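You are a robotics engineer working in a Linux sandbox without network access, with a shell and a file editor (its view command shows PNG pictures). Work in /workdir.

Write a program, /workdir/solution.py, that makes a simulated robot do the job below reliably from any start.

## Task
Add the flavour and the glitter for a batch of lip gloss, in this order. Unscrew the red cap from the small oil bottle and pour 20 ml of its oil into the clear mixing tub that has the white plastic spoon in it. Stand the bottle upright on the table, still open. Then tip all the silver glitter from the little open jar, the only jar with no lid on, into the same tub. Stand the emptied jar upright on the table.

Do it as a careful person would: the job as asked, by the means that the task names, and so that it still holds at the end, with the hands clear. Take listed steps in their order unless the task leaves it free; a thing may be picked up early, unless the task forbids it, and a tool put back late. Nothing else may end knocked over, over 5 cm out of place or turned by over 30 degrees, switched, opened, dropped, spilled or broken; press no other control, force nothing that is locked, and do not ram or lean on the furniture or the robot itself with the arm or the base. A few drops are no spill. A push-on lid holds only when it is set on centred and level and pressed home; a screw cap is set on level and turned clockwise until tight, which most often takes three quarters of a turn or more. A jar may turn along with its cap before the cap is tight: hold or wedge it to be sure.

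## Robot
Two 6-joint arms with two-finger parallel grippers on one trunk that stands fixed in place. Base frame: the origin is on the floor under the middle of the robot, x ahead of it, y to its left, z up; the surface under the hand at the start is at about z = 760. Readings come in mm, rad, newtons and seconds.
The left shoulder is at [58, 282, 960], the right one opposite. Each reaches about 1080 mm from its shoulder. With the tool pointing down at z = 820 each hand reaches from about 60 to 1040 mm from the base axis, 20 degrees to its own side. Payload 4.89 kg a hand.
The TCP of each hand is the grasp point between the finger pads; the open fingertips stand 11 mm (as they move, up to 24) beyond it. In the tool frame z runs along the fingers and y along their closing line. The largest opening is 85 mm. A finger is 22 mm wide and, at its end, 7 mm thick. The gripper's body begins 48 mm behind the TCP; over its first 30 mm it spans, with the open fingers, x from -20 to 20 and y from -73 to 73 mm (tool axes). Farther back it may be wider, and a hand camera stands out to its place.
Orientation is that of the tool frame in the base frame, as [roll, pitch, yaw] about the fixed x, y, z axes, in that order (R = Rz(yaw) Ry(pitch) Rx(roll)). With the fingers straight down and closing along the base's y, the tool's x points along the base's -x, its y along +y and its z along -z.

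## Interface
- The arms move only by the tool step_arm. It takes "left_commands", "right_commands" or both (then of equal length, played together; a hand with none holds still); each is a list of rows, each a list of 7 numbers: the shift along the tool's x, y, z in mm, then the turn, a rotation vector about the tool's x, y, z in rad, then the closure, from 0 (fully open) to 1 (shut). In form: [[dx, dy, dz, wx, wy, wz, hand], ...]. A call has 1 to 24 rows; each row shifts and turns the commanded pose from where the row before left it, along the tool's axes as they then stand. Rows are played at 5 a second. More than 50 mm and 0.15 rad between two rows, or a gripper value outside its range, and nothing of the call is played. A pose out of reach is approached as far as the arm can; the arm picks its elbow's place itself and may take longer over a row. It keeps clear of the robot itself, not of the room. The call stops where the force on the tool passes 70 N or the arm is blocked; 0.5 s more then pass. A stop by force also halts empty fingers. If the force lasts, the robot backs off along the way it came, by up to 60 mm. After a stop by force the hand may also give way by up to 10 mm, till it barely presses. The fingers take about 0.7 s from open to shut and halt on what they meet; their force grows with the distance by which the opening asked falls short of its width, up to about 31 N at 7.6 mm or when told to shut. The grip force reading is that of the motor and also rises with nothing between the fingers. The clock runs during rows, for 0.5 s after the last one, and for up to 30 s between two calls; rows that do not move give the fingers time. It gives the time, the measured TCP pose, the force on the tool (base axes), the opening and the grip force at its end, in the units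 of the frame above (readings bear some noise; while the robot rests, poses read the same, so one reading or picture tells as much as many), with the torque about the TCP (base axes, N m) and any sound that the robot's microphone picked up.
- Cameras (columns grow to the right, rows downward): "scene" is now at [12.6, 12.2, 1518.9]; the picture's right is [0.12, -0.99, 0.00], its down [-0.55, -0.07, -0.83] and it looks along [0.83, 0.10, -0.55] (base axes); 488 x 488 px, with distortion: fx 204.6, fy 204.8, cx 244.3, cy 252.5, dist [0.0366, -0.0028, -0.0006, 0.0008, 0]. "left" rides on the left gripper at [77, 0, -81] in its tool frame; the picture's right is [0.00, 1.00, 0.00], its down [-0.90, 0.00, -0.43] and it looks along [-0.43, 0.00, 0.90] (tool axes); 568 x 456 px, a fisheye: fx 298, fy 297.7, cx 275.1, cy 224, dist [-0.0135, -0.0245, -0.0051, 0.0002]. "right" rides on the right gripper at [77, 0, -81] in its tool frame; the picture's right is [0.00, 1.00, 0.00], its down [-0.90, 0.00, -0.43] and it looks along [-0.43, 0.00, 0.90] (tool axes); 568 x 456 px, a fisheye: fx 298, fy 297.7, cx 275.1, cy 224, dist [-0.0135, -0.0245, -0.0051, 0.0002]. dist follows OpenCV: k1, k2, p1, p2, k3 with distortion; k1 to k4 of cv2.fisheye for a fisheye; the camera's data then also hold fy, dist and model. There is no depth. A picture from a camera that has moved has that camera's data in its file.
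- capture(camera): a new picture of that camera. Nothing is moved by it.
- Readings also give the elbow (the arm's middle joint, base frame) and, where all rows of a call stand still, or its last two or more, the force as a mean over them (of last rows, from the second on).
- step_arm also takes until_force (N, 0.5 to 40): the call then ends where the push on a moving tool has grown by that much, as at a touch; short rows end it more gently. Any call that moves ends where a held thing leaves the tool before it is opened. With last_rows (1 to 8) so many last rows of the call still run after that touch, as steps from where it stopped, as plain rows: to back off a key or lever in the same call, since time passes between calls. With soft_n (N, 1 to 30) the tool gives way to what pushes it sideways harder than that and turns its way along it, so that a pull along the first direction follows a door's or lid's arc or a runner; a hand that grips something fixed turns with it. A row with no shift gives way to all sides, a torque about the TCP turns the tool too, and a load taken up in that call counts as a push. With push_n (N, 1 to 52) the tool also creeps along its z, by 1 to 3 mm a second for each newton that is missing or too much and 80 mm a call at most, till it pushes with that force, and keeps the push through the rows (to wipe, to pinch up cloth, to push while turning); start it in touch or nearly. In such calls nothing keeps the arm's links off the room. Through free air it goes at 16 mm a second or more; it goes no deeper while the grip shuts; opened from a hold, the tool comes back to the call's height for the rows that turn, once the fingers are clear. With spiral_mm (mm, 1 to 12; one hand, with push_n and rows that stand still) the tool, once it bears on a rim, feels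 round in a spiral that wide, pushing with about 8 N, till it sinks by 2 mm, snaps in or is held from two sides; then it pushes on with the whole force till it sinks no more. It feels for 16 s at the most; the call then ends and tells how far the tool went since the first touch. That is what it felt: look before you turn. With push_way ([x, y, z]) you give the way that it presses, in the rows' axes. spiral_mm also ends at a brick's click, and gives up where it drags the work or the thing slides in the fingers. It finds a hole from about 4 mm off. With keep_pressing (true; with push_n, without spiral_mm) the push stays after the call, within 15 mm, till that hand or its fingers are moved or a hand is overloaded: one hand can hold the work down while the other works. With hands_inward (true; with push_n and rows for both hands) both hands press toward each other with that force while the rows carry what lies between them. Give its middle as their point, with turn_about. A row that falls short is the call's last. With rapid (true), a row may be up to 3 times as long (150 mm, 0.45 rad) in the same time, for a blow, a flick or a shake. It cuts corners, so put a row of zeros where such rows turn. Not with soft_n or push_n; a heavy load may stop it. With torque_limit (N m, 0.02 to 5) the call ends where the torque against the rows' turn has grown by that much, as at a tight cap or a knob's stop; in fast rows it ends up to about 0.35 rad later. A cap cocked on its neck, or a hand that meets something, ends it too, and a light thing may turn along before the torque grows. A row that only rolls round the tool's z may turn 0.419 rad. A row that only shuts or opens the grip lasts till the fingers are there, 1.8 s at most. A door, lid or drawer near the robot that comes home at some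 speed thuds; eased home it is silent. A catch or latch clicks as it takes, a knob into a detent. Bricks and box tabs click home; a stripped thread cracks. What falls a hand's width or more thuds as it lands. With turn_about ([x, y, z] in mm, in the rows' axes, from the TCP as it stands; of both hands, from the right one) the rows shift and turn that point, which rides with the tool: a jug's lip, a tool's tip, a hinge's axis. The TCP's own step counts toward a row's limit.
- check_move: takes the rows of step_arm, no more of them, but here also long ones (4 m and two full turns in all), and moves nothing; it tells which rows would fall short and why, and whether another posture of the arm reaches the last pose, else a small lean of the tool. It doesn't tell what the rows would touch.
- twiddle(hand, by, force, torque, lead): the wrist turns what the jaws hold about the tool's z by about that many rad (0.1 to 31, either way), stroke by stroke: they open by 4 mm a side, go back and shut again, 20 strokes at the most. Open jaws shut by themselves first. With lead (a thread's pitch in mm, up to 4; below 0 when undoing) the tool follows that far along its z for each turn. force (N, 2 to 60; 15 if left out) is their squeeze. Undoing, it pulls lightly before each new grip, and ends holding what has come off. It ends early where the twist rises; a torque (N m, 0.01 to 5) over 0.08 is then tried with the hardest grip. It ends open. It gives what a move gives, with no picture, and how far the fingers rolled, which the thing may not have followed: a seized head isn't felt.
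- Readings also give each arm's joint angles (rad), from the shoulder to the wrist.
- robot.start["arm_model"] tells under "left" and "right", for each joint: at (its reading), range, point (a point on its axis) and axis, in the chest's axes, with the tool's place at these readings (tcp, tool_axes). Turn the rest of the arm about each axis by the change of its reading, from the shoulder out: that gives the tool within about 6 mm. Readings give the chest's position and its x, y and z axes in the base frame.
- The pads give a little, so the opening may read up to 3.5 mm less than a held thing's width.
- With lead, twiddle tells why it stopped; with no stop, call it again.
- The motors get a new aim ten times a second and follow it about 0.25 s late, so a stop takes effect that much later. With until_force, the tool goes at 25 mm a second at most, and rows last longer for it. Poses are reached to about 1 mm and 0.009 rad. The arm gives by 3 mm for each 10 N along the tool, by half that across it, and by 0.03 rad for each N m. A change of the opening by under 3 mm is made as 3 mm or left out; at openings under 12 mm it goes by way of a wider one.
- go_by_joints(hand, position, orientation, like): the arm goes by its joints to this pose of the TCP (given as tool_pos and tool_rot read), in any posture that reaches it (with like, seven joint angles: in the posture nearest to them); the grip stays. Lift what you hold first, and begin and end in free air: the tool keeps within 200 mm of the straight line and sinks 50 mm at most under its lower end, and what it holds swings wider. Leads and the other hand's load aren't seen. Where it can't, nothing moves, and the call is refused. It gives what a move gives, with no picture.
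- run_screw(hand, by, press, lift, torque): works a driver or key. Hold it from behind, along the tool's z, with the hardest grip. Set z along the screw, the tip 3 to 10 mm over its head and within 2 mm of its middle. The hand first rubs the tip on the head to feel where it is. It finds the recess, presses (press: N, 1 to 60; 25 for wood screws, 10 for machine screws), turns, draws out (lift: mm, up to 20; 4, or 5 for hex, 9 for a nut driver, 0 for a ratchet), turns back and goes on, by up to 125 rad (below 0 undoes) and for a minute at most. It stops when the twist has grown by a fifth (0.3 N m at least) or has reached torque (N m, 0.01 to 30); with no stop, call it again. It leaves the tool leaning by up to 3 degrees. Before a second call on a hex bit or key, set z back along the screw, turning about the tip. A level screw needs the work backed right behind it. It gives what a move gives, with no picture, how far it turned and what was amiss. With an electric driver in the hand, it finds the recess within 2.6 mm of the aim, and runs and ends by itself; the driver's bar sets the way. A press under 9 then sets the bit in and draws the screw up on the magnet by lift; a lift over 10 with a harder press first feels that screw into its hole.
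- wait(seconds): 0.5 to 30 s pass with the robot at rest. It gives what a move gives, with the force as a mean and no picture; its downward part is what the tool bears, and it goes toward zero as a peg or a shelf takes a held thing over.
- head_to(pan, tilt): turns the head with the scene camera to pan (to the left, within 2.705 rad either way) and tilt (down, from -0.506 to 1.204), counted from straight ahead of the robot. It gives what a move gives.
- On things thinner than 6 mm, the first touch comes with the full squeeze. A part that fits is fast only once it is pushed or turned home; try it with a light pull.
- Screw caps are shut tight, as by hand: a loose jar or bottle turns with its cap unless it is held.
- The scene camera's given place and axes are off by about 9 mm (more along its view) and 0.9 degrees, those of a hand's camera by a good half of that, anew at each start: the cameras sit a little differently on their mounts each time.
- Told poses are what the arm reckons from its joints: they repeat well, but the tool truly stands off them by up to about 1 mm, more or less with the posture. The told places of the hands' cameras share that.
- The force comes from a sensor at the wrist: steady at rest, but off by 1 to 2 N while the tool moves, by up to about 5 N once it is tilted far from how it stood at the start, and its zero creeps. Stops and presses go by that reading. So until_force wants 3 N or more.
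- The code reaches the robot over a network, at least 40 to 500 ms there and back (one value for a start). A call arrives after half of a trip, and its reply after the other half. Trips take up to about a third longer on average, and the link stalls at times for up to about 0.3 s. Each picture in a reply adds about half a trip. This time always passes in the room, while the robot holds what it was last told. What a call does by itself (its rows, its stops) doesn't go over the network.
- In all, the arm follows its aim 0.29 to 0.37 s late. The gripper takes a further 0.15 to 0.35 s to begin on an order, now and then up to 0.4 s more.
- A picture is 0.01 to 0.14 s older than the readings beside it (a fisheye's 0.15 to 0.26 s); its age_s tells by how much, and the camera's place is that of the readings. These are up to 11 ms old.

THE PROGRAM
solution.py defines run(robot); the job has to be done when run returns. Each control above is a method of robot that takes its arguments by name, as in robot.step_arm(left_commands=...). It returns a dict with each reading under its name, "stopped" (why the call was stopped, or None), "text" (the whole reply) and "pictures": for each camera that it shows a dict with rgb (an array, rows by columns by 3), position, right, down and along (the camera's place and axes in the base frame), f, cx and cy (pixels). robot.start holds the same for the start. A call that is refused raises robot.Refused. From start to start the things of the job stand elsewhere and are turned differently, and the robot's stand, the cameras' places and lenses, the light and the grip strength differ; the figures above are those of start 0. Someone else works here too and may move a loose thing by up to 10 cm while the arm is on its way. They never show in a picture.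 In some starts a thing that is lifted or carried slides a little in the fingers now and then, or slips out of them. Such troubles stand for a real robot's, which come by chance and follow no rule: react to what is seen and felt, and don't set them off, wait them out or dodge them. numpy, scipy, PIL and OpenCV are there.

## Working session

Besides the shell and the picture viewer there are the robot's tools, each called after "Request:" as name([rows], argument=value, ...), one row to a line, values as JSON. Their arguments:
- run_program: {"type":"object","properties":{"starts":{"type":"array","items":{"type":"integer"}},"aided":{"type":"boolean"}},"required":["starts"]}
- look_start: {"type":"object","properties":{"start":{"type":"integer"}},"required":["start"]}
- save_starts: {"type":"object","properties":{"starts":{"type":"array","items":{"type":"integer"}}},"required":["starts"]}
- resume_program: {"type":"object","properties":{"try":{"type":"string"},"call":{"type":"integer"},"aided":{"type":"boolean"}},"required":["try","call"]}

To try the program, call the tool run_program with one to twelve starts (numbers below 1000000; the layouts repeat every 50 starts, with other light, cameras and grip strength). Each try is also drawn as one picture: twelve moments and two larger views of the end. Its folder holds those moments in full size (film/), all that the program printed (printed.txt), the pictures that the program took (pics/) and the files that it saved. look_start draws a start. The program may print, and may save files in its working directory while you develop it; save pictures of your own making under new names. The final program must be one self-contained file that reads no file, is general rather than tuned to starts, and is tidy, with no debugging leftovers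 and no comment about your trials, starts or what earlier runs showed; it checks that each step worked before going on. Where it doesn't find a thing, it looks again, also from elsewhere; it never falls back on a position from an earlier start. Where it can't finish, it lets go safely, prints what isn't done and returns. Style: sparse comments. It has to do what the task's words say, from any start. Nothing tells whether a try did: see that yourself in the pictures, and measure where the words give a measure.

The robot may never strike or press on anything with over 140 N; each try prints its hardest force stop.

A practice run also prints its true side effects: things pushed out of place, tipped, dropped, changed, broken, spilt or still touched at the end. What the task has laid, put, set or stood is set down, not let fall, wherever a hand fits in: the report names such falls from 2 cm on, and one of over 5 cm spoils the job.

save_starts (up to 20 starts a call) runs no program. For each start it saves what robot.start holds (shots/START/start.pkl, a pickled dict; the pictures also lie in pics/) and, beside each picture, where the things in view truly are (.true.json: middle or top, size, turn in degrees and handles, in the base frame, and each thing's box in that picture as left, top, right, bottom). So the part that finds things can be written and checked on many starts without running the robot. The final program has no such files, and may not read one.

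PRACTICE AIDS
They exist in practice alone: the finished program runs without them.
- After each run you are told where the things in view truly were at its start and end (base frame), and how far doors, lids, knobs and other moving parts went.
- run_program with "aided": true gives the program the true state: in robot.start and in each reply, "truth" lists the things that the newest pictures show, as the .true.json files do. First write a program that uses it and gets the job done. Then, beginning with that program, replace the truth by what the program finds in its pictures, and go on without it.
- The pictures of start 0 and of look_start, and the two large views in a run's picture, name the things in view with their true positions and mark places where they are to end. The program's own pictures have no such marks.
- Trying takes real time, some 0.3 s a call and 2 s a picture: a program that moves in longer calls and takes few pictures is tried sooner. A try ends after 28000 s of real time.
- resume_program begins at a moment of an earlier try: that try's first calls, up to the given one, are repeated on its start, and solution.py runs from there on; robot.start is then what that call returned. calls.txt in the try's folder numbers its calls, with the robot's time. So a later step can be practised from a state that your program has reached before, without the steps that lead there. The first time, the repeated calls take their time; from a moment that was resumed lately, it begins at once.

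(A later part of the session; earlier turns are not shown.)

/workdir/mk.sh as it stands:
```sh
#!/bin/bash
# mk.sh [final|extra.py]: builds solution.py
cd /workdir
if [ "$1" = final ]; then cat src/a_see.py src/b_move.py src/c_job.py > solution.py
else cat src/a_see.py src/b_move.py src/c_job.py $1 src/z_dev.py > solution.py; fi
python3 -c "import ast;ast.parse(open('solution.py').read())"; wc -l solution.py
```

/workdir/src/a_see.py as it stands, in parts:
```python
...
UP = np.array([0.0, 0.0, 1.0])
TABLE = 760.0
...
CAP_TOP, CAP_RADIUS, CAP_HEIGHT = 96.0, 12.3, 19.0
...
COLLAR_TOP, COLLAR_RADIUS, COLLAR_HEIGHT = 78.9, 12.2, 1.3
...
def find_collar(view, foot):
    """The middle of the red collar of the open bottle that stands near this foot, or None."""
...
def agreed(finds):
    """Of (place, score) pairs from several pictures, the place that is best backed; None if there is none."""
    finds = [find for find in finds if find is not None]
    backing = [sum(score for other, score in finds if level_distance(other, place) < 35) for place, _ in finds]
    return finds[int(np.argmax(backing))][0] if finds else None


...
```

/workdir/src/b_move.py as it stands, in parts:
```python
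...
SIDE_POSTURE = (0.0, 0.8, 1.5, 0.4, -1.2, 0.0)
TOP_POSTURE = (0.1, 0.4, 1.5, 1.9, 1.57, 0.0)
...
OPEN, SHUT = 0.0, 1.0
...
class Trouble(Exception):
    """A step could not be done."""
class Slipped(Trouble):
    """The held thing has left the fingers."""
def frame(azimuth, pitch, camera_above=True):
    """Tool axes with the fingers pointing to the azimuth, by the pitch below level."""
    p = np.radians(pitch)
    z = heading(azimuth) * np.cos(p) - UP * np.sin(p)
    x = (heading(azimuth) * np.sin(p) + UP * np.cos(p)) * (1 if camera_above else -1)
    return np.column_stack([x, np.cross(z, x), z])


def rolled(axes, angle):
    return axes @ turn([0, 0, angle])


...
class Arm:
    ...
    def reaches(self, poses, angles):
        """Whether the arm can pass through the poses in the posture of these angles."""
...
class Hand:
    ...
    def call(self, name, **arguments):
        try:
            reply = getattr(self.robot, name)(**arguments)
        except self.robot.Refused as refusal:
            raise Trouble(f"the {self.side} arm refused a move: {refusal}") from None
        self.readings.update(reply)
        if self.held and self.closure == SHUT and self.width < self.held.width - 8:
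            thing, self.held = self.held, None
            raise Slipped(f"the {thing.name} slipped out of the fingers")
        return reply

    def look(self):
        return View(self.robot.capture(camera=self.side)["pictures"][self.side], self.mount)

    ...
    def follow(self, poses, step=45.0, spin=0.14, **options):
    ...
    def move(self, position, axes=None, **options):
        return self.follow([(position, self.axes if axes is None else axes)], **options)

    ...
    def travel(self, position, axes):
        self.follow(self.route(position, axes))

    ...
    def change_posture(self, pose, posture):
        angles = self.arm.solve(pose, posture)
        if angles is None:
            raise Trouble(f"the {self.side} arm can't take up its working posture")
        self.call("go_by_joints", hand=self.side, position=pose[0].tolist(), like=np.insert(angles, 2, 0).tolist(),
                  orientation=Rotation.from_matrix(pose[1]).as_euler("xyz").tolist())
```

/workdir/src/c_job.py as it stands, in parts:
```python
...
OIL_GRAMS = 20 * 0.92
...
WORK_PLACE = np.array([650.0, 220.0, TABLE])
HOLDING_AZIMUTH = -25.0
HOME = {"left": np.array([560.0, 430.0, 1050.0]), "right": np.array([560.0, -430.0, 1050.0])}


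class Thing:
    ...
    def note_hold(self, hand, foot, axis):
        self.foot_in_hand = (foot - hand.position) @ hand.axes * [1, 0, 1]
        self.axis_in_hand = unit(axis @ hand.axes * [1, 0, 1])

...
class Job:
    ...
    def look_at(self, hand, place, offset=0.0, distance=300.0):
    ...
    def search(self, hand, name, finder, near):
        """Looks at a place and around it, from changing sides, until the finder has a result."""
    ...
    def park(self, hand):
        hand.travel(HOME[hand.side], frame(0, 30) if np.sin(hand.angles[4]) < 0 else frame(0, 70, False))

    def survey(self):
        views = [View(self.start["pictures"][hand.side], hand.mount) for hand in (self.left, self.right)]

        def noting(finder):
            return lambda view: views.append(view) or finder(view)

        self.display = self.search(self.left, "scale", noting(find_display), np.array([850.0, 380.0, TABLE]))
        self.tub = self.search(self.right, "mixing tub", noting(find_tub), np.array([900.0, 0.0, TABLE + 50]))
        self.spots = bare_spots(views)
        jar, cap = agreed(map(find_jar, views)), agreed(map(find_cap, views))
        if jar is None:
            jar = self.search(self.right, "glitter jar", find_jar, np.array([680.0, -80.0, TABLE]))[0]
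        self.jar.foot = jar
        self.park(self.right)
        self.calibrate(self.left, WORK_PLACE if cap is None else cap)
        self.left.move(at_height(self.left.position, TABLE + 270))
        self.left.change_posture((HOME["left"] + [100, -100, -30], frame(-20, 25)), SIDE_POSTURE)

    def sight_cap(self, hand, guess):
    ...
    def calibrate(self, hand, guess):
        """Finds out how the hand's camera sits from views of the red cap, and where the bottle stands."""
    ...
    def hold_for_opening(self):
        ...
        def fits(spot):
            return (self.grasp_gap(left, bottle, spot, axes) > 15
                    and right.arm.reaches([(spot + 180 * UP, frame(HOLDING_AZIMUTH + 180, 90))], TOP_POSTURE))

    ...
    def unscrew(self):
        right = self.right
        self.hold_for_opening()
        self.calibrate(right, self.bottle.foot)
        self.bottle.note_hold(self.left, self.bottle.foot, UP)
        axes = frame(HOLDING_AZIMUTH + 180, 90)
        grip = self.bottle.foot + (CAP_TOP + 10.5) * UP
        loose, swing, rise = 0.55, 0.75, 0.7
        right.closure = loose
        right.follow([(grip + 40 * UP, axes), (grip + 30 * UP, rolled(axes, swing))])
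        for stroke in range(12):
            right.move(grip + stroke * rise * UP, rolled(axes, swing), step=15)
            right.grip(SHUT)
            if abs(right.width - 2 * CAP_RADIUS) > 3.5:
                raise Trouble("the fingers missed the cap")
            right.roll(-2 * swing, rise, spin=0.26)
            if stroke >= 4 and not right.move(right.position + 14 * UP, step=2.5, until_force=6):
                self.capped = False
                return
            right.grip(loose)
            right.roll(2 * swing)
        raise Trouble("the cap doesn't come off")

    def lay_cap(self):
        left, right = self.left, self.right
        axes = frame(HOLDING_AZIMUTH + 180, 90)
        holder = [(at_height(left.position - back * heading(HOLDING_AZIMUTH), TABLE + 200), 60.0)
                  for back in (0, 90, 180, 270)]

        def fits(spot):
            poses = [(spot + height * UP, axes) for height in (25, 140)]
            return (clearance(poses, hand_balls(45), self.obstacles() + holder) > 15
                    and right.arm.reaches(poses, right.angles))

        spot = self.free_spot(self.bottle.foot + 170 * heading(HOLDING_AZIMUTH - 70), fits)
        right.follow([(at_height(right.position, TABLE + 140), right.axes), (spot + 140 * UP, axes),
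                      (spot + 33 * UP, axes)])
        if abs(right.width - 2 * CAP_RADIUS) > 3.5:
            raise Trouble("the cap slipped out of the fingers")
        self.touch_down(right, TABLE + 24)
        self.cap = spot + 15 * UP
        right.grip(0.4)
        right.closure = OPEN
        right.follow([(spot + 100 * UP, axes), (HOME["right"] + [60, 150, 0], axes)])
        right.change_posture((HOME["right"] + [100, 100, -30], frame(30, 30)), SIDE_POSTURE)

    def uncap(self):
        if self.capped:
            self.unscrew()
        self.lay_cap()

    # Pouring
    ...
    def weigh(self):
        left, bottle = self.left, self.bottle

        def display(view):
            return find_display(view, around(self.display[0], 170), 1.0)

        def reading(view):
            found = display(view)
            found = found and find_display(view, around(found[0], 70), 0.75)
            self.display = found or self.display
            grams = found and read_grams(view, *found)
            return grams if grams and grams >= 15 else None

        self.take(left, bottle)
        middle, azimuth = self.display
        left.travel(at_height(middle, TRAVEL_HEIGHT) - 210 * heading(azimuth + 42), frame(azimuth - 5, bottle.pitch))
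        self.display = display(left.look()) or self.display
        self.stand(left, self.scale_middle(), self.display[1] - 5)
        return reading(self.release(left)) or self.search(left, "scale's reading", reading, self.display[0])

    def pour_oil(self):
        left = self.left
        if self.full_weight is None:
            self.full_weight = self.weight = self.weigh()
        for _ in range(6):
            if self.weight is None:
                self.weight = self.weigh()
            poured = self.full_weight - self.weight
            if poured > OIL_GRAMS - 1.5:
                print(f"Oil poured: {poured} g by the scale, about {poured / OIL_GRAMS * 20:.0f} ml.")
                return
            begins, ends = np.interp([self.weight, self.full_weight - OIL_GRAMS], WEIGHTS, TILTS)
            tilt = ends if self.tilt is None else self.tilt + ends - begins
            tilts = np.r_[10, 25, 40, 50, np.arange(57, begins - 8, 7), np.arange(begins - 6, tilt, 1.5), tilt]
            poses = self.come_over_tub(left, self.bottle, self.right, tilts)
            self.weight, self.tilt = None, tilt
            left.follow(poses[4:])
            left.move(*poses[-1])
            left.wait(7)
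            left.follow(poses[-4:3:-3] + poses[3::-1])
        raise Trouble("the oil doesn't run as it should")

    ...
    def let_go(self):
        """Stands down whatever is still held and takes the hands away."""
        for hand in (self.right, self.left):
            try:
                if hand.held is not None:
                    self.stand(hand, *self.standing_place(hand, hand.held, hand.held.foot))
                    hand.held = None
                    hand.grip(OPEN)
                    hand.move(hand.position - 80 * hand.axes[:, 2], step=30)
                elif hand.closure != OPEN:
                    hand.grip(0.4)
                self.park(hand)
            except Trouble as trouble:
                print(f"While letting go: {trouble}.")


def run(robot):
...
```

```bash
cd /workdir && for s in 14 21; do echo == $s; grep -a -n "pour_glitter" runs/015_start$s/log.txt | cut -c1-230 | head -24; done
```

```text
== 14
180:205.5 r pour_glitter>come_over_tub>take>close_in>travel n12 [473.3, -38.9, 846.3] w85.2 F[-0.9, 1.1, 2.1] 
181:  PIC 37 right pour_glitter>come_over_tub>take>close_in {'cher': ([652.0, 277.0, 806.0], 0), 'mixi': ([860.0, 0.0, 799.0], 0), 'glit': ([780.0, 650.0, 776.0], 0)}
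184:207.4 r pour_glitter>come_over_tub>take>close_in>move n4 [534.1, 19.3, 804.6] w85.2 F[-1.2, 0.7, 2.4] 
185:  PIC 38 right pour_glitter>come_over_tub>take>close_in {'cher': ([652.0, 277.0, 806.0], 0), 'mixi': ([860.0, 0.0, 799.0], 0), 'glit': ([780.0, 650.0, 776.0], 0)}
188:208.9 r pour_glitter>come_over_tub>take>close_in>move n2 [567.0, 47.8, 782.4] w85.2 F[-1.4, 1.2, 2.4] 
189:  PIC 39 right pour_glitter>come_over_tub>take>close_in {'cher': ([652.0, 277.0, 806.0], 0), 'mixi': ([860.0, 0.0, 799.0], 0), 'glit': ([780.0, 650.0, 776.0], 0)}
192:211.6 r pour_glitter>come_over_tub>take>grip n1 [566.9, 47.8, 782.4] w40.0 F[-1.3, 0.8, 2.2] 
193:214.8 IN[-3 -1  8]t1 l pour_glitter>come_over_tub>watch_tub>look_at>travel n8 [772.3, 167.9, 991.0] w85.2 F[-3.5, 1.7, 2.6] 
194:  PIC 40 left pour_glitter>come_over_tub>watch_tub>look_at {'cher': ([652.0, 277.0, 806.0], 0), 'mixi': ([860.0, 0.0, 799.0], 0), 'glit': ([570.0, 52.0, 776.0], 1)}
196:217.4 IN[-139  -21   63]t0 r pour_glitter>come_over_tub>travel n12 [588.9, 44.0, 929.1] w0.0 F[-0.8, 0.9, 1.9] stopped in row 5 (right hand): the held thing left the tool; the commanded pose is now the measured one
197:219.3 r pour_glitter>come_over_tub>take>grip n1 [588.6, 44.1, 929.1] w85.2 F[-1.2, 1.1, 2.1] 
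198:221.4 r pour_glitter>come_over_tub>take>close_in>travel n6 [474.6, -36.9, 845.4] w85.2 F[-1.0, 0.8, 2.5] 
199:  PIC 41 right pour_glitter>come_over_tub>take>close_in {'cher': ([652.0, 277.0, 806.0], 0), 'mixi': ([860.0, 0.0, 799.0], 0), 'glit': ([574.0, 57.0, 776.0], 0)}
202:223.3 r pour_glitter>come_over_tub>take>close_in>move n4 [537.8, 24.5, 804.6] w85.2 F[-1.1, 0.8, 2.6] 
203:  PIC 42 right pour_glitter>come_over_tub>take>close_in {'cher': ([652.0, 277.0, 806.0], 0), 'mixi': ([860.0, 0.0, 799.0], 0), 'glit': ([574.0, 57.0, 776.0], 0)}
206:224.8 r pour_glitter>come_over_tub>take>close_in>move n2 [571.3, 52.9, 782.0] w85.2 F[-1.3, 1.1, 2.1] 
207:  PIC 43 right pour_glitter>come_over_tub>take>close_in {'cher': ([652.0, 277.0, 806.0], 0), 'mixi': ([860.0, 0.0, 799.0], 0), 'glit': ([574.0, 57.0, 776.0], 0)}
210:227.2 r pour_glitter>come_over_tub>take>grip n1 [571.5, 52.9, 781.8] w40.4 F[-1.2, 1.0, 1.8] 
211:228.2 IN[-3 -1  7]t1 l pour_glitter>come_over_tub>watch_tub>look_at>travel n1 [769.7, 176.0, 991.8] w85.2 F[-3.0, 1.7, 2.2] 
212:  PIC 44 left pour_glitter>come_over_tub>watch_tub>look_at {'cher': ([652.0, 277.0, 806.0], 0), 'mixi': ([860.0, 0.0, 799.0], 0), 'glit': ([575.0, 57.0, 776.0], 1)}
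214:232.1 IN[-2 -1  7]t20 r pour_glitter>come_over_tub>travel n12 [847.8, 0.1, 890.9] w40.4 F[-1.4, 1.4, 2.5] 
215:  PIC 45 right pour_glitter>come_over_tub>check_hold {'cher': ([652.0, 277.0, 806.0], 0), 'mixi': ([860.0, 0.0, 799.0], 0), 'glit': ([854.0, 4.0, 887.0], 20)}
217:235.3 IN[-3  0  7]t63 r pour_glitter>come_over_tub n10 [853.7, -7.9, 913.0] w40.4 F[-1.5, 1.3, 2.1] 
218:  PIC 46 left pour_glitter>come_over_tub {'cher': ([652.0, 277.0, 806.0], 0), 'mixi': ([860.0, 0.0, 799.0], 0), 'glit': ([861.0, -7.0, 911.0], 63)}
== 21
162:182.9 r pour_glitter>come_over_tub>take>close_in>travel n12 [535.8, -33.1, 844.8] w85.3 F[2.5, -0.8, -1.2] 
163:  PIC 32 right pour_glitter>come_over_tub>take>close_in {'cher': ([652.0, 277.0, 806.0], 0), 'mixi': ([960.0, 0.0, 799.0], 0), 'glit': ([631.0, 64.0, 776.0], 0)}
166:184.7 r pour_glitter>come_over_tub>take>close_in>move n4 [592.8, 33.2, 804.9] w85.3 F[2.5, -1.3, -1.4] 
167:  PIC 33 right pour_glitter>come_over_tub>take>close_in {'cher': ([652.0, 277.0, 806.0], 0), 'mixi': ([960.0, 0.0, 799.0], 0), 'glit': ([631.0, 64.0, 776.0], 0)}
170:186.0 r pour_glitter>come_over_tub>take>close_in>move n2 [627.2, 59.7, 782.3] w85.3 F[2.3, -1.4, -1.1] 
171:  PIC 34 right pour_glitter>come_over_tub>take>close_in {'cher': ([652.0, 277.0, 806.0], 0), 'mixi': ([960.0, 0.0, 799.0], 0), 'glit': ([631.0, 64.0, 776.0], 0)}
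174:188.8 r pour_glitter>come_over_tub>take>grip n1 [627.3, 59.6, 782.0] w40.3 F[2.3, -1.2, -1.1] 
175:191.4 IN[-3  0  8]t1 l pour_glitter>come_over_tub>watch_tub>look_at>travel n9 [852.8, 183.6, 955.7] w85.3 F[-0.7, -4.4, -0.6] 
176:  PIC 35 left pour_glitter>come_over_tub>watch_tub>look_at {'cher': ([652.0, 277.0, 806.0], 0), 'mixi': ([960.0, 0.0, 799.0], 0), 'glit': ([632.0, 63.0, 776.0], 1)}
178:195.6 IN[-3  0  8]t20 r pour_glitter>come_over_tub>travel n13 [952.3, -9.7, 891.2] w40.3 F[3.2, -0.3, -2.4] 
179:  PIC 36 right pour_glitter>come_over_tub>check_hold {'cher': ([652.0, 277.0, 806.0], 0), 'mixi': ([960.0, 0.0, 799.0], 0), 'glit': ([959.0, -7.0, 887.0], 20)}
181:198.7 IN[-3  0  8]t62 r pour_glitter>come_over_tub n10 [958.1, -19.0, 912.7] w40.3 F[2.4, -0.6, -2.5] 
182:  PIC 37 left pour_glitter>come_over_tub {'cher': ([652.0, 277.0, 806.0], 0), 'mixi': ([960.0, 0.0, 799.0], 0), 'glit': ([966.0, -18.0, 911.0], 62)}
184:201.9 IN[-3  0  8]t20 r pour_glitter>come_over_tub n10 [954.2, -11.0, 891.7] w40.3 F[2.4, -0.6, -2.5] 
185:205.6 IN[-5  0  7]t3 r pour_glitter>come_over_tub>park>travel n15 [560.2, -430.2, 1049.5] w39.7 F[2.0, 0.9, -2.2] 
186:208.1 IN[-5  0  7]t3 l pour_glitter>come_over_tub>park>travel n9 [558.5, 429.1, 1050.3] w85.3 F[0.5, -4.9, 0.5] 
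187:211.5 IN[-5  0  7]t3 l pour_glitter>come_over_tub>watch_tub>look_at>travel n9 [854.7, 184.1, 952.9] w85.3 F[0.0, -5.3, -0.8] 
188:  PIC 38 left pour_glitter>come_over_tub>watch_tub>look_at {'cher': ([652.0, 277.0, 806.0], 0), 'mixi': ([960.0, 0.0, 799.0], 0), 'glit': ([564.0, -430.0, 1042.0], 3)}
190:216.2 IN[-5  0  7]t24 r pour_glitter>come_over_tub>travel n15 [954.4, -14.2, 888.8] w39.7 F[2.6, -0.3, -2.4] 
191:  PIC 39 right pour_glitter>come_over_tub>check_hold {'cher': ([652.0, 277.0, 806.0], 0), 'mixi': ([960.0, 0.0, 799.0], 0), 'glit': ([960.0, -12.0, 882.0], 24)}
193:219.3 IN[-5  0  7]t66 r pour_glitter>come_over_tub n10 [959.4, -16.8, 912.5] w39.7 F[2.6, -0.4, -2.4] 
194:  PIC 40 left pour_glitter>come_over_tub {'cher': ([652.0, 277.0, 806.0], 0), 'mixi': ([960.0, 0.0, 799.0], 0), 'glit': ([967.0, -18.0, 909.0], 66)}
196:222.6 IN[-5 -1  7]t24 r pour_glitter>come_over_tub n10 [955.4, -10.7, 894.0] w39.7 F[2.6, -1.1, -2.6] 
197:226.3 IN[-5  0  7]t4 r pour_glitter>come_over_tub>park>travel n15 [561.6, -431.4, 1050.7] w39.7 F[2.1, 0.6, -2.6] 
```

```bash
cd /workdir && grep -a -n "uncap" runs/019_start3/log.txt | cut -c1-210 | tail -48
```

```text
41:38.1 l uncap>unscrew>hold_for_opening>take>close_in>move n3 [767.5, 383.1, 804.6] w85.1 F[-3.0, -4.4, 2.5] 
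42:  PIC 10 left uncap>unscrew>hold_for_opening>take>close_in {'cher': ([767.0, 382.0, 806.0], 0), 'mixi': ([910.0, 50.0, 799.0], 0), 'glit': ([830.0, 700.0, 776.0], 0)}
44:40.8 l uncap>unscrew>hold_for_opening>take>grip n1 [767.7, 383.3, 804.8] w35.6 F[-3.2, -3.9, 2.1] 
45:44.1 IN[ 0  0 -2]t0 l uncap>unscrew>hold_for_opening>stand>hover>travel n10 [648.9, 218.0, 844.0] w34.7 F[-3.1, -5.2, 1.6] 
46:  PIC 11 left uncap>unscrew>hold_for_opening>stand>hover>check_hold {'cher': ([647.0, 218.0, 846.0], 0), 'mixi': ([910.0, 50.0, 799.0], 0), 'glit': ([667.0, -9.0, 776.0], 0)}
48:46.0 IN[ 1  1 -2]t0 l uncap>unscrew>hold_for_opening>stand>move n2 [652.2, 216.7, 828.7] w34.7 F[-2.6, -5.2, 1.8] 
49:49.2 IN[ 1  0 -2]t0 l uncap>unscrew>hold_for_opening>stand>touch_down>move n16 [652.8, 216.5, 804.9] w34.7 F[-2.9, -6.2, 2.8] stopped in row 12 (left hand): the force on the tool changed by as much as was as
50:50.6 l uncap>unscrew>hold_for_opening>grip n1 [652.7, 216.4, 804.9] w55.7 F[-3.4, -5.7, 2.1] 
51:51.7 l uncap>unscrew>hold_for_opening>move n1 [650.5, 217.8, 805.2] w55.7 F[-2.7, -4.4, 3.3] 
52:54.0 l uncap>unscrew>hold_for_opening>grip n1 [650.4, 217.7, 805.2] w34.7 F[-3.1, -5.1, 4.0] 
53:58.7 IN[2 0 0]t0 r uncap>unscrew>calibrate>sight_cap>travel n15 [621.1, 184.6, 978.4] w85.1 F[0.5, 0.6, 0.1] 
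54:  PIC 12 right uncap>unscrew>calibrate>sight_cap {'cher': ([651.0, 217.0, 807.0], 0), 'mixi': ([910.0, 50.0, 799.0], 0), 'glit': ([667.0, -9.0, 776.0], 0)}
56:61.6 IN[2 0 0]t0 r uncap>unscrew>calibrate>sight_cap>roll n4 [621.1, 184.5, 978.8] w85.1 F[-0.1, 1.2, 0.0] 
57:  PIC 13 right uncap>unscrew>calibrate>sight_cap {'cher': ([651.0, 217.0, 807.0], 0), 'mixi': ([910.0, 50.0, 799.0], 0), 'glit': ([667.0, -9.0, 776.0], 0)}
59:63.7 IN[2 0 0]t0 r uncap>unscrew>calibrate>sight_cap>roll n4 [620.8, 185.4, 978.0] w85.1 F[0.0, 0.4, 0.2] 
60:  PIC 14 right uncap>unscrew>calibrate>sight_cap {'cher': ([651.0, 217.0, 807.0], 0), 'mixi': ([910.0, 50.0, 799.0], 0), 'glit': ([667.0, -9.0, 776.0], 0)}
62:65.6 IN[2 0 0]t1 r uncap>unscrew>calibrate>sight_cap>move n2 [639.8, 210.4, 898.4] w85.1 F[0.0, 1.0, 0.1] 
63:  PIC 15 right uncap>unscrew>calibrate>sight_cap {'cher': ([651.0, 217.0, 807.0], 0), 'mixi': ([910.0, 50.0, 799.0], 0), 'glit': ([667.0, -9.0, 776.0], 0)}
66:68.8 IN[2 0 0]t0 r uncap>unscrew n9 [651.5, 217.5, 896.8] w38.9 F[-0.3, 0.1, -0.3] 
67:70.2 IN[2 0 0]t0 r uncap>unscrew>move n3 [651.6, 217.6, 866.0] w38.9 F[-1.0, 0.4, 0.5] 
68:71.9 IN[2 1 0]t0 r uncap>unscrew>grip n1 [651.4, 217.6, 866.1] w24.4 F[-1.2, 0.2, 0.8] 
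69:74.0 IN[2 0 0]t0 r uncap>unscrew>roll n6 [651.4, 217.5, 867.4] w24.4 F[-0.4, 1.1, 0.6] 
70:75.4 IN[2 0 0]t0 r uncap>unscrew>grip n1 [651.4, 217.5, 867.5] w38.1 F[-0.1, 0.3, -0.2] 
71:77.1 IN[2 1 0]t0 r uncap>unscrew>roll n4 [651.8, 217.4, 867.0] w38.1 F[-0.5, 0.3, -0.1] 
72:78.1 IN[2 1 0]t0 r uncap>unscrew>move n1 [651.9, 217.4, 867.2] w38.1 F[-0.6, 0.4, -0.2] 
73:79.8 IN[2 0 0]t0 r uncap>unscrew>grip n1 [651.6, 217.2, 867.3] w24.4 F[-0.5, 0.5, 0.1] 
74:81.8 IN[2 0 0]t0 r uncap>unscrew>roll n6 [651.4, 217.4, 868.2] w24.4 F[0.6, 1.5, 0.4] 
75:83.3 IN[2 0 0]t0 r uncap>unscrew>grip n1 [651.4, 217.4, 868.2] w38.4 F[0.2, 0.6, -0.1] 
76:84.9 IN[2 0 0]t0 r uncap>unscrew>roll n4 [651.4, 217.4, 868.0] w38.4 F[-0.2, 0.1, -0.2] 
77:86.0 IN[2 0 0]t0 r uncap>unscrew>move n1 [651.4, 217.5, 868.4] w38.4 F[-0.2, 0.3, 0.0] 
78:87.5 IN[2 0 0]t0 r uncap>unscrew>grip n1 [651.4, 217.4, 868.3] w24.4 F[-0.6, 0.2, 0.2] 
79:89.5 IN[2 1 0]t0 r uncap>unscrew>roll n6 [651.6, 217.1, 869.0] w24.4 F[-0.8, 1.2, 3.2] 
80:91.0 IN[2 0 0]t0 r uncap>unscrew>grip n1 [651.9, 217.4, 868.3] w38.4 F[-0.4, 0.7, -0.7] 
81:92.7 IN[2 0 0]t0 r uncap>unscrew>roll n4 [651.5, 217.7, 868.7] w38.4 F[-0.3, 0.1, -0.4] 
82:93.7 IN[2 0 0]t0 r uncap>unscrew>move n1 [651.6, 217.7, 868.2] w38.4 F[-0.2, 0.4, -0.1] 
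83:95.4 IN[2 0 0]t0 r uncap>unscrew>grip n1 [651.5, 217.6, 868.5] w24.1 F[-0.9, -0.2, 0.1] 
84:97.7 IN[2 1 0]t0 r uncap>unscrew>roll n6 [651.7, 217.6, 869.3] w24.1 F[0.4, 0.7, 0.2] 
85:99.1 IN[2 0 0]t0 r uncap>unscrew>grip n1 [651.6, 217.6, 868.9] w38.1 F[0.3, -0.3, -0.3] 
86:100.8 IN[2 0 0]t0 r uncap>unscrew>roll n4 [651.4, 217.5, 868.5] w38.4 F[-0.4, -0.4, -0.1] 
87:101.9 IN[2 0 0]t0 r uncap>unscrew>move n1 [651.3, 217.1, 869.8] w38.4 F[0.1, -0.2, 0.1] 
88:103.7 IN[2 0 0]t0 r uncap>unscrew>grip n1 [651.3, 217.1, 869.9] w24.4 F[-0.3, -0.3, 0.1] 
89:105.8 IN[2 0 0]t0 r uncap>unscrew>roll n6 [651.2, 217.4, 870.2] w24.4 F[0.0, 0.7, -0.2] 
90:107.9 IN[2 0 0]t0 r uncap>unscrew>move n6 [651.4, 217.5, 884.1] w24.4 F[-0.1, -0.3, -0.2] 
91:110.8 IN[2 0 0]t0 r uncap>lay_cap n10 [620.9, 67.6, 792.6] w24.4 F[-0.7, -0.2, 0.4] 
92:112.7 IN[2 0 0]t0 r uncap>lay_cap>touch_down>move n9 [621.3, 67.7, 783.7] w24.4 F[-0.3, -0.3, 0.8] stopped in row 6 (right hand): the force on the tool changed by as much as was asked; the commanded pose now
93:114.2 IN[2 0 0]t0 r uncap>lay_cap>grip n1 [621.3, 67.7, 783.7] w51.2 F[-0.5, 0.1, 0.0] 
94:117.2 IN[2 0 0]t0 r uncap>lay_cap n11 [617.6, -279.9, 1049.8] w85.1 F[-0.4, 0.1, 0.1] 
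95:121.0 IN[2 0 0]t0 r uncap>lay_cap>change_posture n0 [659.6, -330.6, 1020.2] w85.1 F[0.2, 0.2, 0.5] 
```

```bash
cd /workdir && for d in runs/018_start* runs/019_start*; do echo -n "$d: "; grep -a -A1 "PIC.*weigh {" $d/log.txt | grep -a "= find_display" | awk '{printf "%s ", ($3=="None")?"None":"ok"}'; echo -n " | fit_held None: "; grep -a -c "= fit_held None" $d/log.txt; done; python3 -m pyflakes src/a_see.py 2>&1 | head -3; awk 'length>120' src/[abc]*.py
```

```text
runs/018_start24: ok ok  | fit_held None: 0
runs/018_start25: ok ok  | fit_held None: 0
runs/018_start26: ok ok  | fit_held None: 0
runs/018_start27: ok ok  | fit_held None: 0
runs/018_start28: ok ok  | fit_held None: 0
runs/018_start29: ok ok  | fit_held None: 0
runs/018_start5: ok ok  | fit_held None: 0
runs/018_start52: ok ok  | fit_held None: 0
runs/018_start55: ok ok  | fit_held None: 0
runs/018_start63: ok ok  | fit_held None: 0
runs/018_start65: ok ok  | fit_held None: 0
runs/018_start69: ok ok  | fit_held None: 0
runs/019_start1: ok ok  | fit_held None: 0
runs/019_start10: ok ok  | fit_held None: 0
runs/019_start12: ok ok  | fit_held None: 0
runs/019_start3: ok ok  | fit_held None: 0
runs/019_start4: ok ok  | fit_held None: 0
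runs/019_start8: ok ok  | fit_held None: 0
python3.13: No module named pyflakes
```

```bash
cd /workdir && grep -a -l "left the tool" runs/01[3-9]_*/log.txt; grep -a -h -o "stopped[^;]*" runs/01[3-9]_*/log.txt | sed 's/row [0-9]*/row N/' | cut -c1-90 | sort | uniq -c; grep -a "left the tool" runs/015_start21/log.txt | cut -c1-250
```

```text
runs/015_start14/log.txt
runs/015_start21/log.txt
    181 stopped in row N (left hand): the force on the tool changed by as much as was asked
     89 stopped in row N (right hand): the force on the tool changed by as much as was asked
      2 stopped in row N (right hand): the held thing left the tool
300.4 IN[-127   -2   73]t0 r pour_glitter>come_over_tub>travel n13 [619.7, 101.1, 922.1] w0.4 F[2.5, -1.6, -1.0] stopped in row 4 (right hand): the held thing left the tool; the commanded pose is now the measured one
```

```bash
cd /workdir && python3 - <<'EOF'
import re
def sub(path, old, new):
    s = open(path).read()
    assert s.count(old) == 1, (path, old[:60], s.count(old))
    open(path, 'w').write(s.replace(old, new))

B, C = 'src/b_move.py', 'src/c_job.py'
sub(B, '''        if self.held and self.closure == SHUT and self.width < self.held.width - 8:
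            thing, self.held = self.held, None
            raise Slipped(f"the {thing.name} slipped out of the fingers")
        return reply
''', '''        if "left the tool" in (reply["stopped"] or "") or self.held and self.width < self.held.width - 8:
            self.held = None
            raise Slipped(f"the {self.side} hand lost what it held")
        return reply
''')

sub(C, '''        jar, cap = agreed(map(find_jar, views)), agreed(map(find_cap, views))
        if jar is None:
            jar = self.search(self.right, "glitter jar", find_jar, np.array([680.0, -80.0, TABLE]))[0]
        self.jar.foot = jar
        self.park(self.right)
        self.calibrate(self.left, WORK_PLACE if cap is None else cap)
''', '''        jar, cap = agreed(map(find_jar, views)), agreed(map(find_cap, views))
        if jar is None:
            jar = self.search(self.right, "glitter jar", find_jar, np.array([680.0, -80.0, TABLE]))[0]
        self.jar.foot = jar
        self.park(self.right)
        if cap is None:
            cap = self.search(self.left, "oil bottle", find_cap, WORK_PLACE)[0]
        self.calibrate(self.left, cap)
''')

sub(C, '''        right = self.right
        self.hold_for_opening()
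        self.calibrate(right, self.bottle.foot)
        self.bottle.note_hold(self.left, self.bottle.foot, UP)
        axes = frame(HOLDING_AZIMUTH + 180, 90)
        grip = self.bottle.foot + (CAP_TOP + 10.5) * UP
        loose, swing, rise = 0.55, 0.75, 0.7
        right.closure = loose
        right.follow([(grip + 40 * UP, axes), (grip + 30 * UP, rolled(axes, swing))])
        for stroke in range(12):
            right.move(grip + stroke * rise * UP, rolled(axes, swing), step=15)
''', '''        right = self.right
        grip = self.bottle.foot + (CAP_TOP + 10.5) * UP
        loose, swing, rise = 0.55, 0.75, 0.7
        right.closure = loose
        right.follow([(grip + 40 * UP, CAP_GRIP_AXES), (grip + 30 * UP, rolled(CAP_GRIP_AXES, swing))])
        for stroke in range(12):
            right.move(grip + stroke * rise * UP, rolled(CAP_GRIP_AXES, swing), step=15)
''')
sub(C, '''                self.capped = False
                return
            right.grip(loose)
''', '''                return
            right.grip(loose)
''')
sub(C, '''        left, right = self.left, self.right
        axes = frame(HOLDING_AZIMUTH + 180, 90)
        holder =''', '''        left, right, axes = self.left, self.right, CAP_GRIP_AXES
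        holder =''')
sub(C, '''right.arm.reaches([(spot + 180 * UP, frame(HOLDING_AZIMUTH + 180, 90))], TOP_POSTURE))''',
       '''right.arm.reaches([(spot + 180 * UP, CAP_GRIP_AXES)], TOP_POSTURE))''')
sub(C, '''            raise Trouble("the cap slipped out of the fingers")
''', '''            raise Slipped("the cap is no longer between the fingers")
''')
sub(C, '''        right.closure = OPEN
        right.follow([(spot + 100 * UP, axes), (HOME["right"] + [60, 150, 0], axes)])
        right.change_posture((HOME["right"] + [100, 100, -30], frame(30, 30)), SIDE_POSTURE)

    def uncap(self):
        if self.capped:
            self.unscrew()
        self.lay_cap()
''', '''
    def cap_fell_back(self):
        """Whether a cap that has slipped out of the fingers may be on the neck again."""
        self.right.grip(0.4)
        self.right.closure = OPEN
        view = self.look_at(self.right, self.bottle.foot + COLLAR_TOP * UP, distance=150.0)
        return find_collar(view, self.bottle.foot) is None

    def uncap(self):
        right = self.right
        self.hold_for_opening()
        self.calibrate(right, self.bottle.foot)
        self.bottle.note_hold(self.left, self.bottle.foot, UP)
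        for _ in range(3):
            try:
                self.unscrew()
                self.lay_cap()
                break
            except Slipped:
                if not self.cap_fell_back():
                    print("The cap fell out of the fingers.")
                    break
        else:
            raise Trouble("the cap keeps slipping")
        self.capped, right.closure = False, OPEN
        right.travel(HOME["right"] + [60, 150, 0], CAP_GRIP_AXES)
        right.change_posture((HOME["right"] + [100, 100, -30], frame(30, 30)), SIDE_POSTURE)
''')
sub(C, '''HOLDING_AZIMUTH = -25.0
''', '''HOLDING_AZIMUTH = -25.0
CAP_GRIP_AXES = frame(HOLDING_AZIMUTH + 180, 90)
''')
sub(C, '''self.display = display(left.look()) or self.display
''', '''self.display = display(left.look()) or self.search(left, "scale", display, middle)
''')
sub(C, "if poured > OIL_GRAMS - 1.5:", "if poured > OIL_GRAMS - 1:")
sub(C, '''        except Trouble as trouble:
            slips += 1
            if isinstance(trouble, Slipped) and slips <= 4:
''', '''        except Exception as trouble:
            slips += 1
            if isinstance(trouble, Slipped) and slips <= 6:
''')
EOF
cat > x_fake2.py <<'EOF'

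_lay = Job.lay_cap
def _fake_lay(self):
    Job.lay_cap = _lay
    variant = int(abs(self.start["left_tool_pos"][0] * 10)) % 2
    print("fake cap slip", variant)
    if variant:
        _lay(self)
    else:
        self.right.move(self.right.position - 9 * UP, step=3)
        self.right.grip(0.55)
        self.right.move(self.right.position + 40 * UP)
        self.right.grip(SHUT)
    raise Slipped("fake")
Job.lay_cap = _fake_lay
Job.pour_glitter = Job.stand_jar = Job.pour_oil = lambda self: None
EOF
./mk.sh x_fake2.py
```

```text
1198 solution.py
```

Request:
run_program(starts=[2,6,9,11], aided=true)

```text
start 2: the program ran to its end; ended at 131 s after 83 calls; force stops 0; side effects: cherry oil is still touched; picture: runs/020_start2/film.png
truly, at the start (base frame, mm): cherry oil bottle middle [640.0, 288.0, 806.0], turned -58.0 degrees; mixing tub middle [860.0, 50.0, 799.0], turned -76.0 degrees; work table top [875.0, 0.0, 760.0], turned -90.0 degrees; glitter jar middle [691.0, -179.0, 776.0], turned -131.0 degrees; lid middle [640.0, 288.0, 849.0], turned -58.0 degrees; lid middle [600.0, -300.0, 764.0], turned -90.0 degrees
truly, at the end (base frame, mm): cherry oil bottle middle [652.0, 218.0, 810.0], turned -64.0 degrees; mixing tub middle [860.0, 50.0, 799.0], turned -76.0 degrees; work table top [875.0, 0.0, 760.0], turned -90.0 degrees; glitter jar middle [691.0, -179.0, 776.0], turned -131.0 degrees; lid middle [636.0, 51.0, 767.0], turned -42.0 degrees; kitchen scale tare button middle [774.0, 405.0, 779.0], slid to -0.0 (shut 0.0, open 2.0); plastic spoon middle [863.0, 81.0, 805.0], turned -137.0 degrees; lid middle [600.0, -300.0, 764.0], turned -90.0 degrees; kitchen scale middle [860.0, 460.0, 769.0], turned -90.0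 degrees; blue pouch zip middle [867.0, -59.0, 768.0], turned to -0.0 degrees (shut 0.0, open 70.0); work towel middle [928.0, 0.0, 763.0], its own corners [[738.0, 301.0, 763.0], [738.0, -299.0, 763.0], [1119.0, -300.0, 763.0], [1118.0, 300.0, 763.0]], 100% lying open; pigment pouch middle [839.0, -90.0, 768.0], turned -42.0 degrees; pigment pouch middle [808.0, -488.0, 763.0], turned -93.0 degrees; pigment pouch middle [811.0, -381.0, 763.0], turned -86.0 degrees; purple pouch zip middle [850.0, -490.0, 763.0], turned to -0.0 degrees (shut 0.0, open 70.0); red pouch zip middle [852.0, -378.0, 763.0], turned to -0.0 degrees (shut 0.0, open 70.0)
truly, parts that move: kitchen scale tare button slides from 0 (shut) to 2 (open) mm: -0 at the start, -0 to -0 on the way, -0 at the end; blue pouch zip turns from 0 (shut) to 70 (open) degrees: -0 at the start, -0 to -0 on the way, -0 at the end; purple pouch zip turns from 0 (shut) to 70 (open) degrees: -0 at the start, -0 to -0 on the way, -0 at the end; red pouch zip turns from 0 (shut) to 70 (open) degrees: -0 at the start, -0 to -0 on the way, -0 at the end
fake cap slip 1
Stopped: the fingers missed the cap. Not done: unscrew the cap, pour 20 ml of oil, stand the bottle on the table, tip in the glitter, stand the jar on the table.
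While letting go: nothing is felt where the table should be.
t 130.7 weights None None tilt None

start 6: the program ran to its end; ended at 211 s after 152 calls; force stops 0; side effects: none; picture: runs/020_start6/film.png
truly, at the start (base frame, mm): cherry oil bottle middle [801.0, -38.0, 806.0], turned 178.0 degrees; mixing tub middle [960.0, 0.0, 799.0], turned -76.0 degrees; work table top [975.0, -50.0, 760.0], turned -90.0 degrees; glitter jar middle [741.0, 28.0, 776.0], turned 156.0 degrees; lid middle [700.0, -350.0, 764.0], turned -90.0 degrees; lid middle [801.0, -38.0, 849.0], turned 178.0 degrees
truly, at the end (base frame, mm): cherry oil bottle middle [650.0, 278.0, 806.0], turned -116.0 degrees; mixing tub middle [960.0, 0.0, 799.0], turned -76.0 degrees; work table top [975.0, -50.0, 760.0], turned -90.0 degrees; glitter jar middle [741.0, 28.0, 776.0], turned 156.0 degrees; lid middle [700.0, -350.0, 764.0], turned -90.0 degrees; kitchen scale tare button middle [874.0, 355.0, 779.0], slid to -0.0 (shut 0.0, open 2.0); pigment pouch middle [911.0, -431.0, 763.0], turned -86.0 degrees
truly, parts that move: kitchen scale tare button slides from 0 (shut) to 2 (open) mm: -0 at the start, -0 to -0 on the way, -0 at the end; blue pouch zip turns from 0 (shut) to 70 (open) degrees: -0 at the start, -0 to -0 on the way, -0 at the end; red pouch zip turns from 0 (shut) to 70 (open) degrees: -0 at the start, -0 to -0 on the way, -0 at the end; purple pouch zip turns from 0 (shut) to 70 (open) degrees: -0 at the start, -0 to -0 on the way, -0 at the end
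fake cap slip 0
Done.
t 210.8 weights None None tilt None

start 9: the program ran to its end; ended at 124 s after 83 calls; force stops 0; side effects: cherry oil is still touched; picture: runs/020_start9/film.png
truly, at the start (base frame, mm): cherry oil bottle middle [530.0, -65.0, 806.0], turned -82.0 degrees; mixing tub middle [860.0, 0.0, 799.0], turned -76.0 degrees; work table top [875.0, -50.0, 760.0], turned -90.0 degrees; glitter jar middle [602.0, -241.0, 776.0], turned -119.0 degrees; lid middle [530.0, -65.0, 849.0], turned -82.0 degrees; lid middle [600.0, -350.0, 764.0], turned -90.0 degrees; kitchen scale tare button middle [774.0, 355.0, 779.0], slid to -0.0 (shut 0.0, open 2.0)
truly, at the end (base frame, mm): cherry oil bottle middle [652.0, 217.0, 811.0], turned -55.0 degrees; mixing tub middle [860.0, 0.0, 799.0], turned -76.0 degrees; work table top [875.0, -50.0, 760.0], turned -90.0 degrees; glitter jar middle [602.0, -241.0, 776.0], turned -119.0 degrees; lid middle [637.0, 44.0, 767.0], turned -35.0 degrees; kitchen scale tare button middle [774.0, 355.0, 779.0], slid to -0.0 (shut 0.0, open 2.0); plastic spoon middle [863.0, 31.0, 805.0], turned -137.0 degrees; kitchen scale middle [860.0, 410.0, 769.0], turned -90.0 degrees; lid middle [600.0, -350.0, 764.0], turned -90.0 degrees; pigment pouch middle [811.0, -431.0, 763.0], turned -86.0 degrees; work towel middle [928.0, -50.0, 763.0], its own corners [[738.0, 251.0, 763.0], [738.0, -349.0, 763.0], [1119.0, -350.0, 763.0], [1118.0, 250.0, 763.0]], 100% lying open; pigment pouch middle [808.0, -538.0, 763.0], turned -93.0 degrees; blue pouch zip middle [867.0, -109.0, 768.0], turned to -0.0 degrees (shut 0.0, open 70.0); red pouch zip middle [852.0, -428.0, 763.0], turned to -0.0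 degrees (shut 0.0, open 70.0); pigment pouch middle [839.0, -140.0, 768.0], turned -42.0 degrees; purple pouch zip middle [850.0, -540.0, 763.0], turned to -0.0 degrees (shut 0.0, open 70.0)
truly, parts that move: kitchen scale tare button slides from 0 (shut) to 2 (open) mm: -0 at the start, -0 to -0 on the way, -0 at the end; blue pouch zip turns from 0 (shut) to 70 (open) degrees: -0 at the start, -0 to -0 on the way, -0 at the end; red pouch zip turns from 0 (shut) to 70 (open) degrees: -0 at the start, -0 to -0 on the way, -0 at the end; purple pouch zip turns from 0 (shut) to 70 (open) degrees: -0 at the start, -0 to -0 on the way, -0 at the end
fake cap slip 1
Stopped: the fingers missed the cap. Not done: unscrew the cap, pour 20 ml of oil, stand the bottle on the table, tip in the glitter, stand the jar on the table.
While letting go: nothing is felt where the table should be.
t 123.9 weights None None tilt None

start 11: the program ran to its end; ended at 198 s after 114 calls; force stops 0; side effects: none; picture: runs/020_start11/film.png
truly, at the start (base frame, mm): cherry oil bottle middle [695.0, 348.0, 806.0], turned -141.0 degrees; mixing tub middle [910.0, 0.0, 799.0], turned -76.0 degrees; work table top [925.0, -50.0, 760.0], turned -90.0 degrees; glitter jar middle [737.0, 88.0, 776.0], turned 134.0 degrees; lid middle [695.0, 348.0, 849.0], turned -141.0 degrees
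truly, at the end (base frame, mm): cherry oil bottle middle [653.0, 278.0, 806.0], turned -148.0 degrees; mixing tub middle [910.0, 0.0, 799.0], turned -76.0 degrees; work table top [925.0, -50.0, 760.0], turned -90.0 degrees; glitter jar middle [737.0, 88.0, 776.0], turned 134.0 degrees; lid middle [650.0, -350.0, 764.0], turned -90.0 degrees; kitchen scale tare button middle [824.0, 355.0, 779.0], slid to -0.0 (shut 0.0, open 2.0); pigment pouch middle [861.0, -431.0, 763.0], turned -86.0 degrees; pigment pouch middle [858.0, -538.0, 763.0], turned -93.0 degrees; lid middle [830.0, 650.0, 791.0], turned -87.0 degrees; glitter jar middle [830.0, 650.0, 776.0], turned -87.0 degrees; kitchen scale middle [910.0, 410.0, 769.0], turned -90.0 degrees; red pouch zip middle [903.0, -428.0, 763.0], turned to -0.0 degrees (shut 0.0, open 70.0)
truly, parts that move: kitchen scale tare button slides from 0 (shut) to 2 (open) mm: -0 at the start, -0 to -0 on the way, -0 at the end; blue pouch zip turns from 0 (shut) to 70 (open) degrees: -0 at the start, -0 to -0 on the way, -0 at the end; red pouch zip turns from 0 (shut) to 70 (open) degrees: -0 at the start, -0 to -0 on the way, -0 at the end; purple pouch zip turns from 0 (shut) to 70 (open) degrees: -0 at the start, -0 to -0 on the way, -0 at the end
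fake cap slip 0
Done.
t 197.7 weights None None tilt None
```

```bash
cd /workdir && tail -22 runs/020_start2/log.txt | cut -c1-260; ls runs/020_start2/pics | tail -6; grep -a -n "cap_fell_back\|find_collar" runs/020_start6/log.txt runs/020_start11/log.txt | cut -c1-200
```

```text
93.8 IN[2 0 1]t0 r uncap>unscrew>roll n4 [651.1, 216.7, 868.7] w38.4 F[-0.1, 0.2, -0.1] 
94.8 IN[2 0 1]t0 r uncap>unscrew>move n1 [651.0, 216.5, 869.4] w38.4 F[0.1, -0.2, 0.0] 
96.4 IN[2 1 0]t0 r uncap>unscrew>grip n1 [651.2, 216.5, 869.5] w24.4 F[0.4, 0.3, 0.0] 
98.5 IN[2 0 0]t0 r uncap>unscrew>roll n6 [651.3, 217.3, 869.8] w24.4 F[2.4, 3.5, -0.4] 
100.5 IN[2 0 1]t0 r uncap>unscrew>move n6 [651.7, 217.1, 883.9] w24.4 F[0.3, -0.1, -1.0] 
103.3 IN[2 0 1]t0 r uncap>_fake_lay>lay_cap n10 [637.4, 49.9, 792.7] w24.4 F[0.2, 0.1, -0.5] 
105.2 IN[2 0 1]t0 r uncap>_fake_lay>lay_cap>touch_down>move n9 [637.2, 50.0, 784.0] w24.4 F[-0.2, 0.0, 0.3] stopped in row 6 (right hand): the force on the tool changed by as much as was asked; the commanded pose now l
106.6 IN[2 0 1]t0 r uncap>_fake_lay>lay_cap>grip n1 [637.2, 50.0, 783.9] w51.5 F[-0.2, 0.0, -0.2] 
107.6 IN[2 0 1]t0 r uncap>cap_fell_back>grip n1 [637.2, 50.0, 783.9] w51.5 F[-0.4, -0.2, 0.1] 
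111.3 IN[2 0 1]t0 r uncap>cap_fell_back>look_at>travel n14 [600.2, 161.9, 968.4] w85.1 F[0.9, 0.2, 0.1] 
  PIC 15 right uncap>cap_fell_back>look_at {'cher': ([651.0, 218.0, 807.0], 0), 'mixi': ([860.0, 50.0, 799.0], 0), 'glit': ([691.0, -179.0, 776.0], 0)}
     = find_collar None
115.6 IN[2 0 1]t0 r uncap>unscrew n16 [651.2, 217.3, 895.4] w38.9 F[-0.2, 0.2, 0.0] 
116.8 IN[2 0 1]t0 r uncap>unscrew>move n2 [650.7, 216.9, 867.5] w38.9 F[-0.3, 0.3, 0.2] 
118.5 IN[2 0 0]t0 r uncap>unscrew>grip n1 [650.9, 216.9, 867.0] w18.9 F[1.6, 0.6, -0.3] 
119.9 IN[2 0 1]t0 r let_go>grip n1 [650.9, 216.9, 867.0] w50.8 F[0.2, 0.0, 0.0] 
124.1 IN[2 0 1]t0 r let_go>park>travel n17 [557.2, -430.6, 1048.2] w50.8 F[0.1, 0.8, -0.4] 
125.3 IN[2 0 0]t0 l let_go>stand>hover>travel n1 [648.2, 218.2, 845.2] w34.5 F[0.8, -0.1, -2.4] 
  PIC 16 left let_go>stand>hover>check_hold {'cher': ([649.0, 218.0, 847.0], 0), 'mixi': ([860.0, 50.0, 799.0], 0), 'glit': ([691.0, -179.0, 776.0], 0)}
     = fit_held (array([647.628, 219.155, 880.146]), array([0.001, 0.002, 1.   ]))
126.9 IN[1 0 0]t0 l let_go>stand>move n1 [651.3, 218.5, 845.0] w34.5 F[0.8, -0.3, -1.9] 
130.7 IN[1 0 0]t0 l let_go>stand>touch_down>move n15 [651.3, 218.3, 808.9] w34.5 F[1.3, -0.3, -1.0] 
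050_right.json
050_right.png
091_right.json
091_right.png
101_left.json
101_left.png
runs/020_start6/log.txt:110:119.8 IN[ 2  0 -1]t0 r uncap>cap_fell_back>grip n1 [648.0, 217.7, 914.9] w51.1 F[0.2, -0.5, -0.1] 
runs/020_start6/log.txt:111:122.0 IN[ 2  1 -1]t0 r uncap>cap_fell_back>look_at>travel n7 [597.6, 162.7, 969.3] w85.0 F[-1.1, 0.8, 1.2] 
runs/020_start6/log.txt:112:  PIC 20 right uncap>cap_fell_back>look_at {'cher': ([649.0, 218.0, 807.0], 0), 'mixi': ([960.0, 0.0, 799.0], 0), 'glit': ([741.0, 28.0, 776.0], 0)}
runs/020_start6/log.txt:113:     = find_collar None
runs/020_start6/log.txt:165:     = find_collar [653.631 277.422 838.748]
runs/020_start11/log.txt:91:116.6 IN[2 1 0]t0 r uncap>cap_fell_back>grip n1 [649.4, 218.1, 915.1] w51.5 F[-0.3, 0.6, 0.4] 
runs/020_start11/log.txt:92:119.4 IN[2 1 0]t0 r uncap>cap_fell_back>look_at>travel n7 [597.3, 163.0, 969.6] w85.1 F[1.0, 1.1, -0.6] 
runs/020_start11/log.txt:93:  PIC 15 right uncap>cap_fell_back>look_at {'cher': ([650.0, 218.0, 807.0], 0), 'mixi': ([910.0, 0.0, 799.0], 0), 'glit': ([737.0, 88.0, 776.0], 0)}
runs/020_start11/log.txt:94:     = find_collar None
runs/020_start11/log.txt:134:     = find_collar [653.988 277.334 838.428]
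```

```bash
cd /workdir && python3 - <<'EOF'
from PIL import Image
import glob
fs = ['runs/020_start2/pics/091_right.png', sorted(glob.glob('runs/020_start11/pics/*right.png'))[-1], 'runs/020_start2/pics/101_left.png']
ims = [Image.open(f).convert('RGB') for f in fs]
W = Image.new('RGB', (568*3, 456))
for i, m in enumerate(ims): W.paste(m, (568*i, 0))
W.save('pics/capslip.png')
EOF
```

```text
(no output)
```

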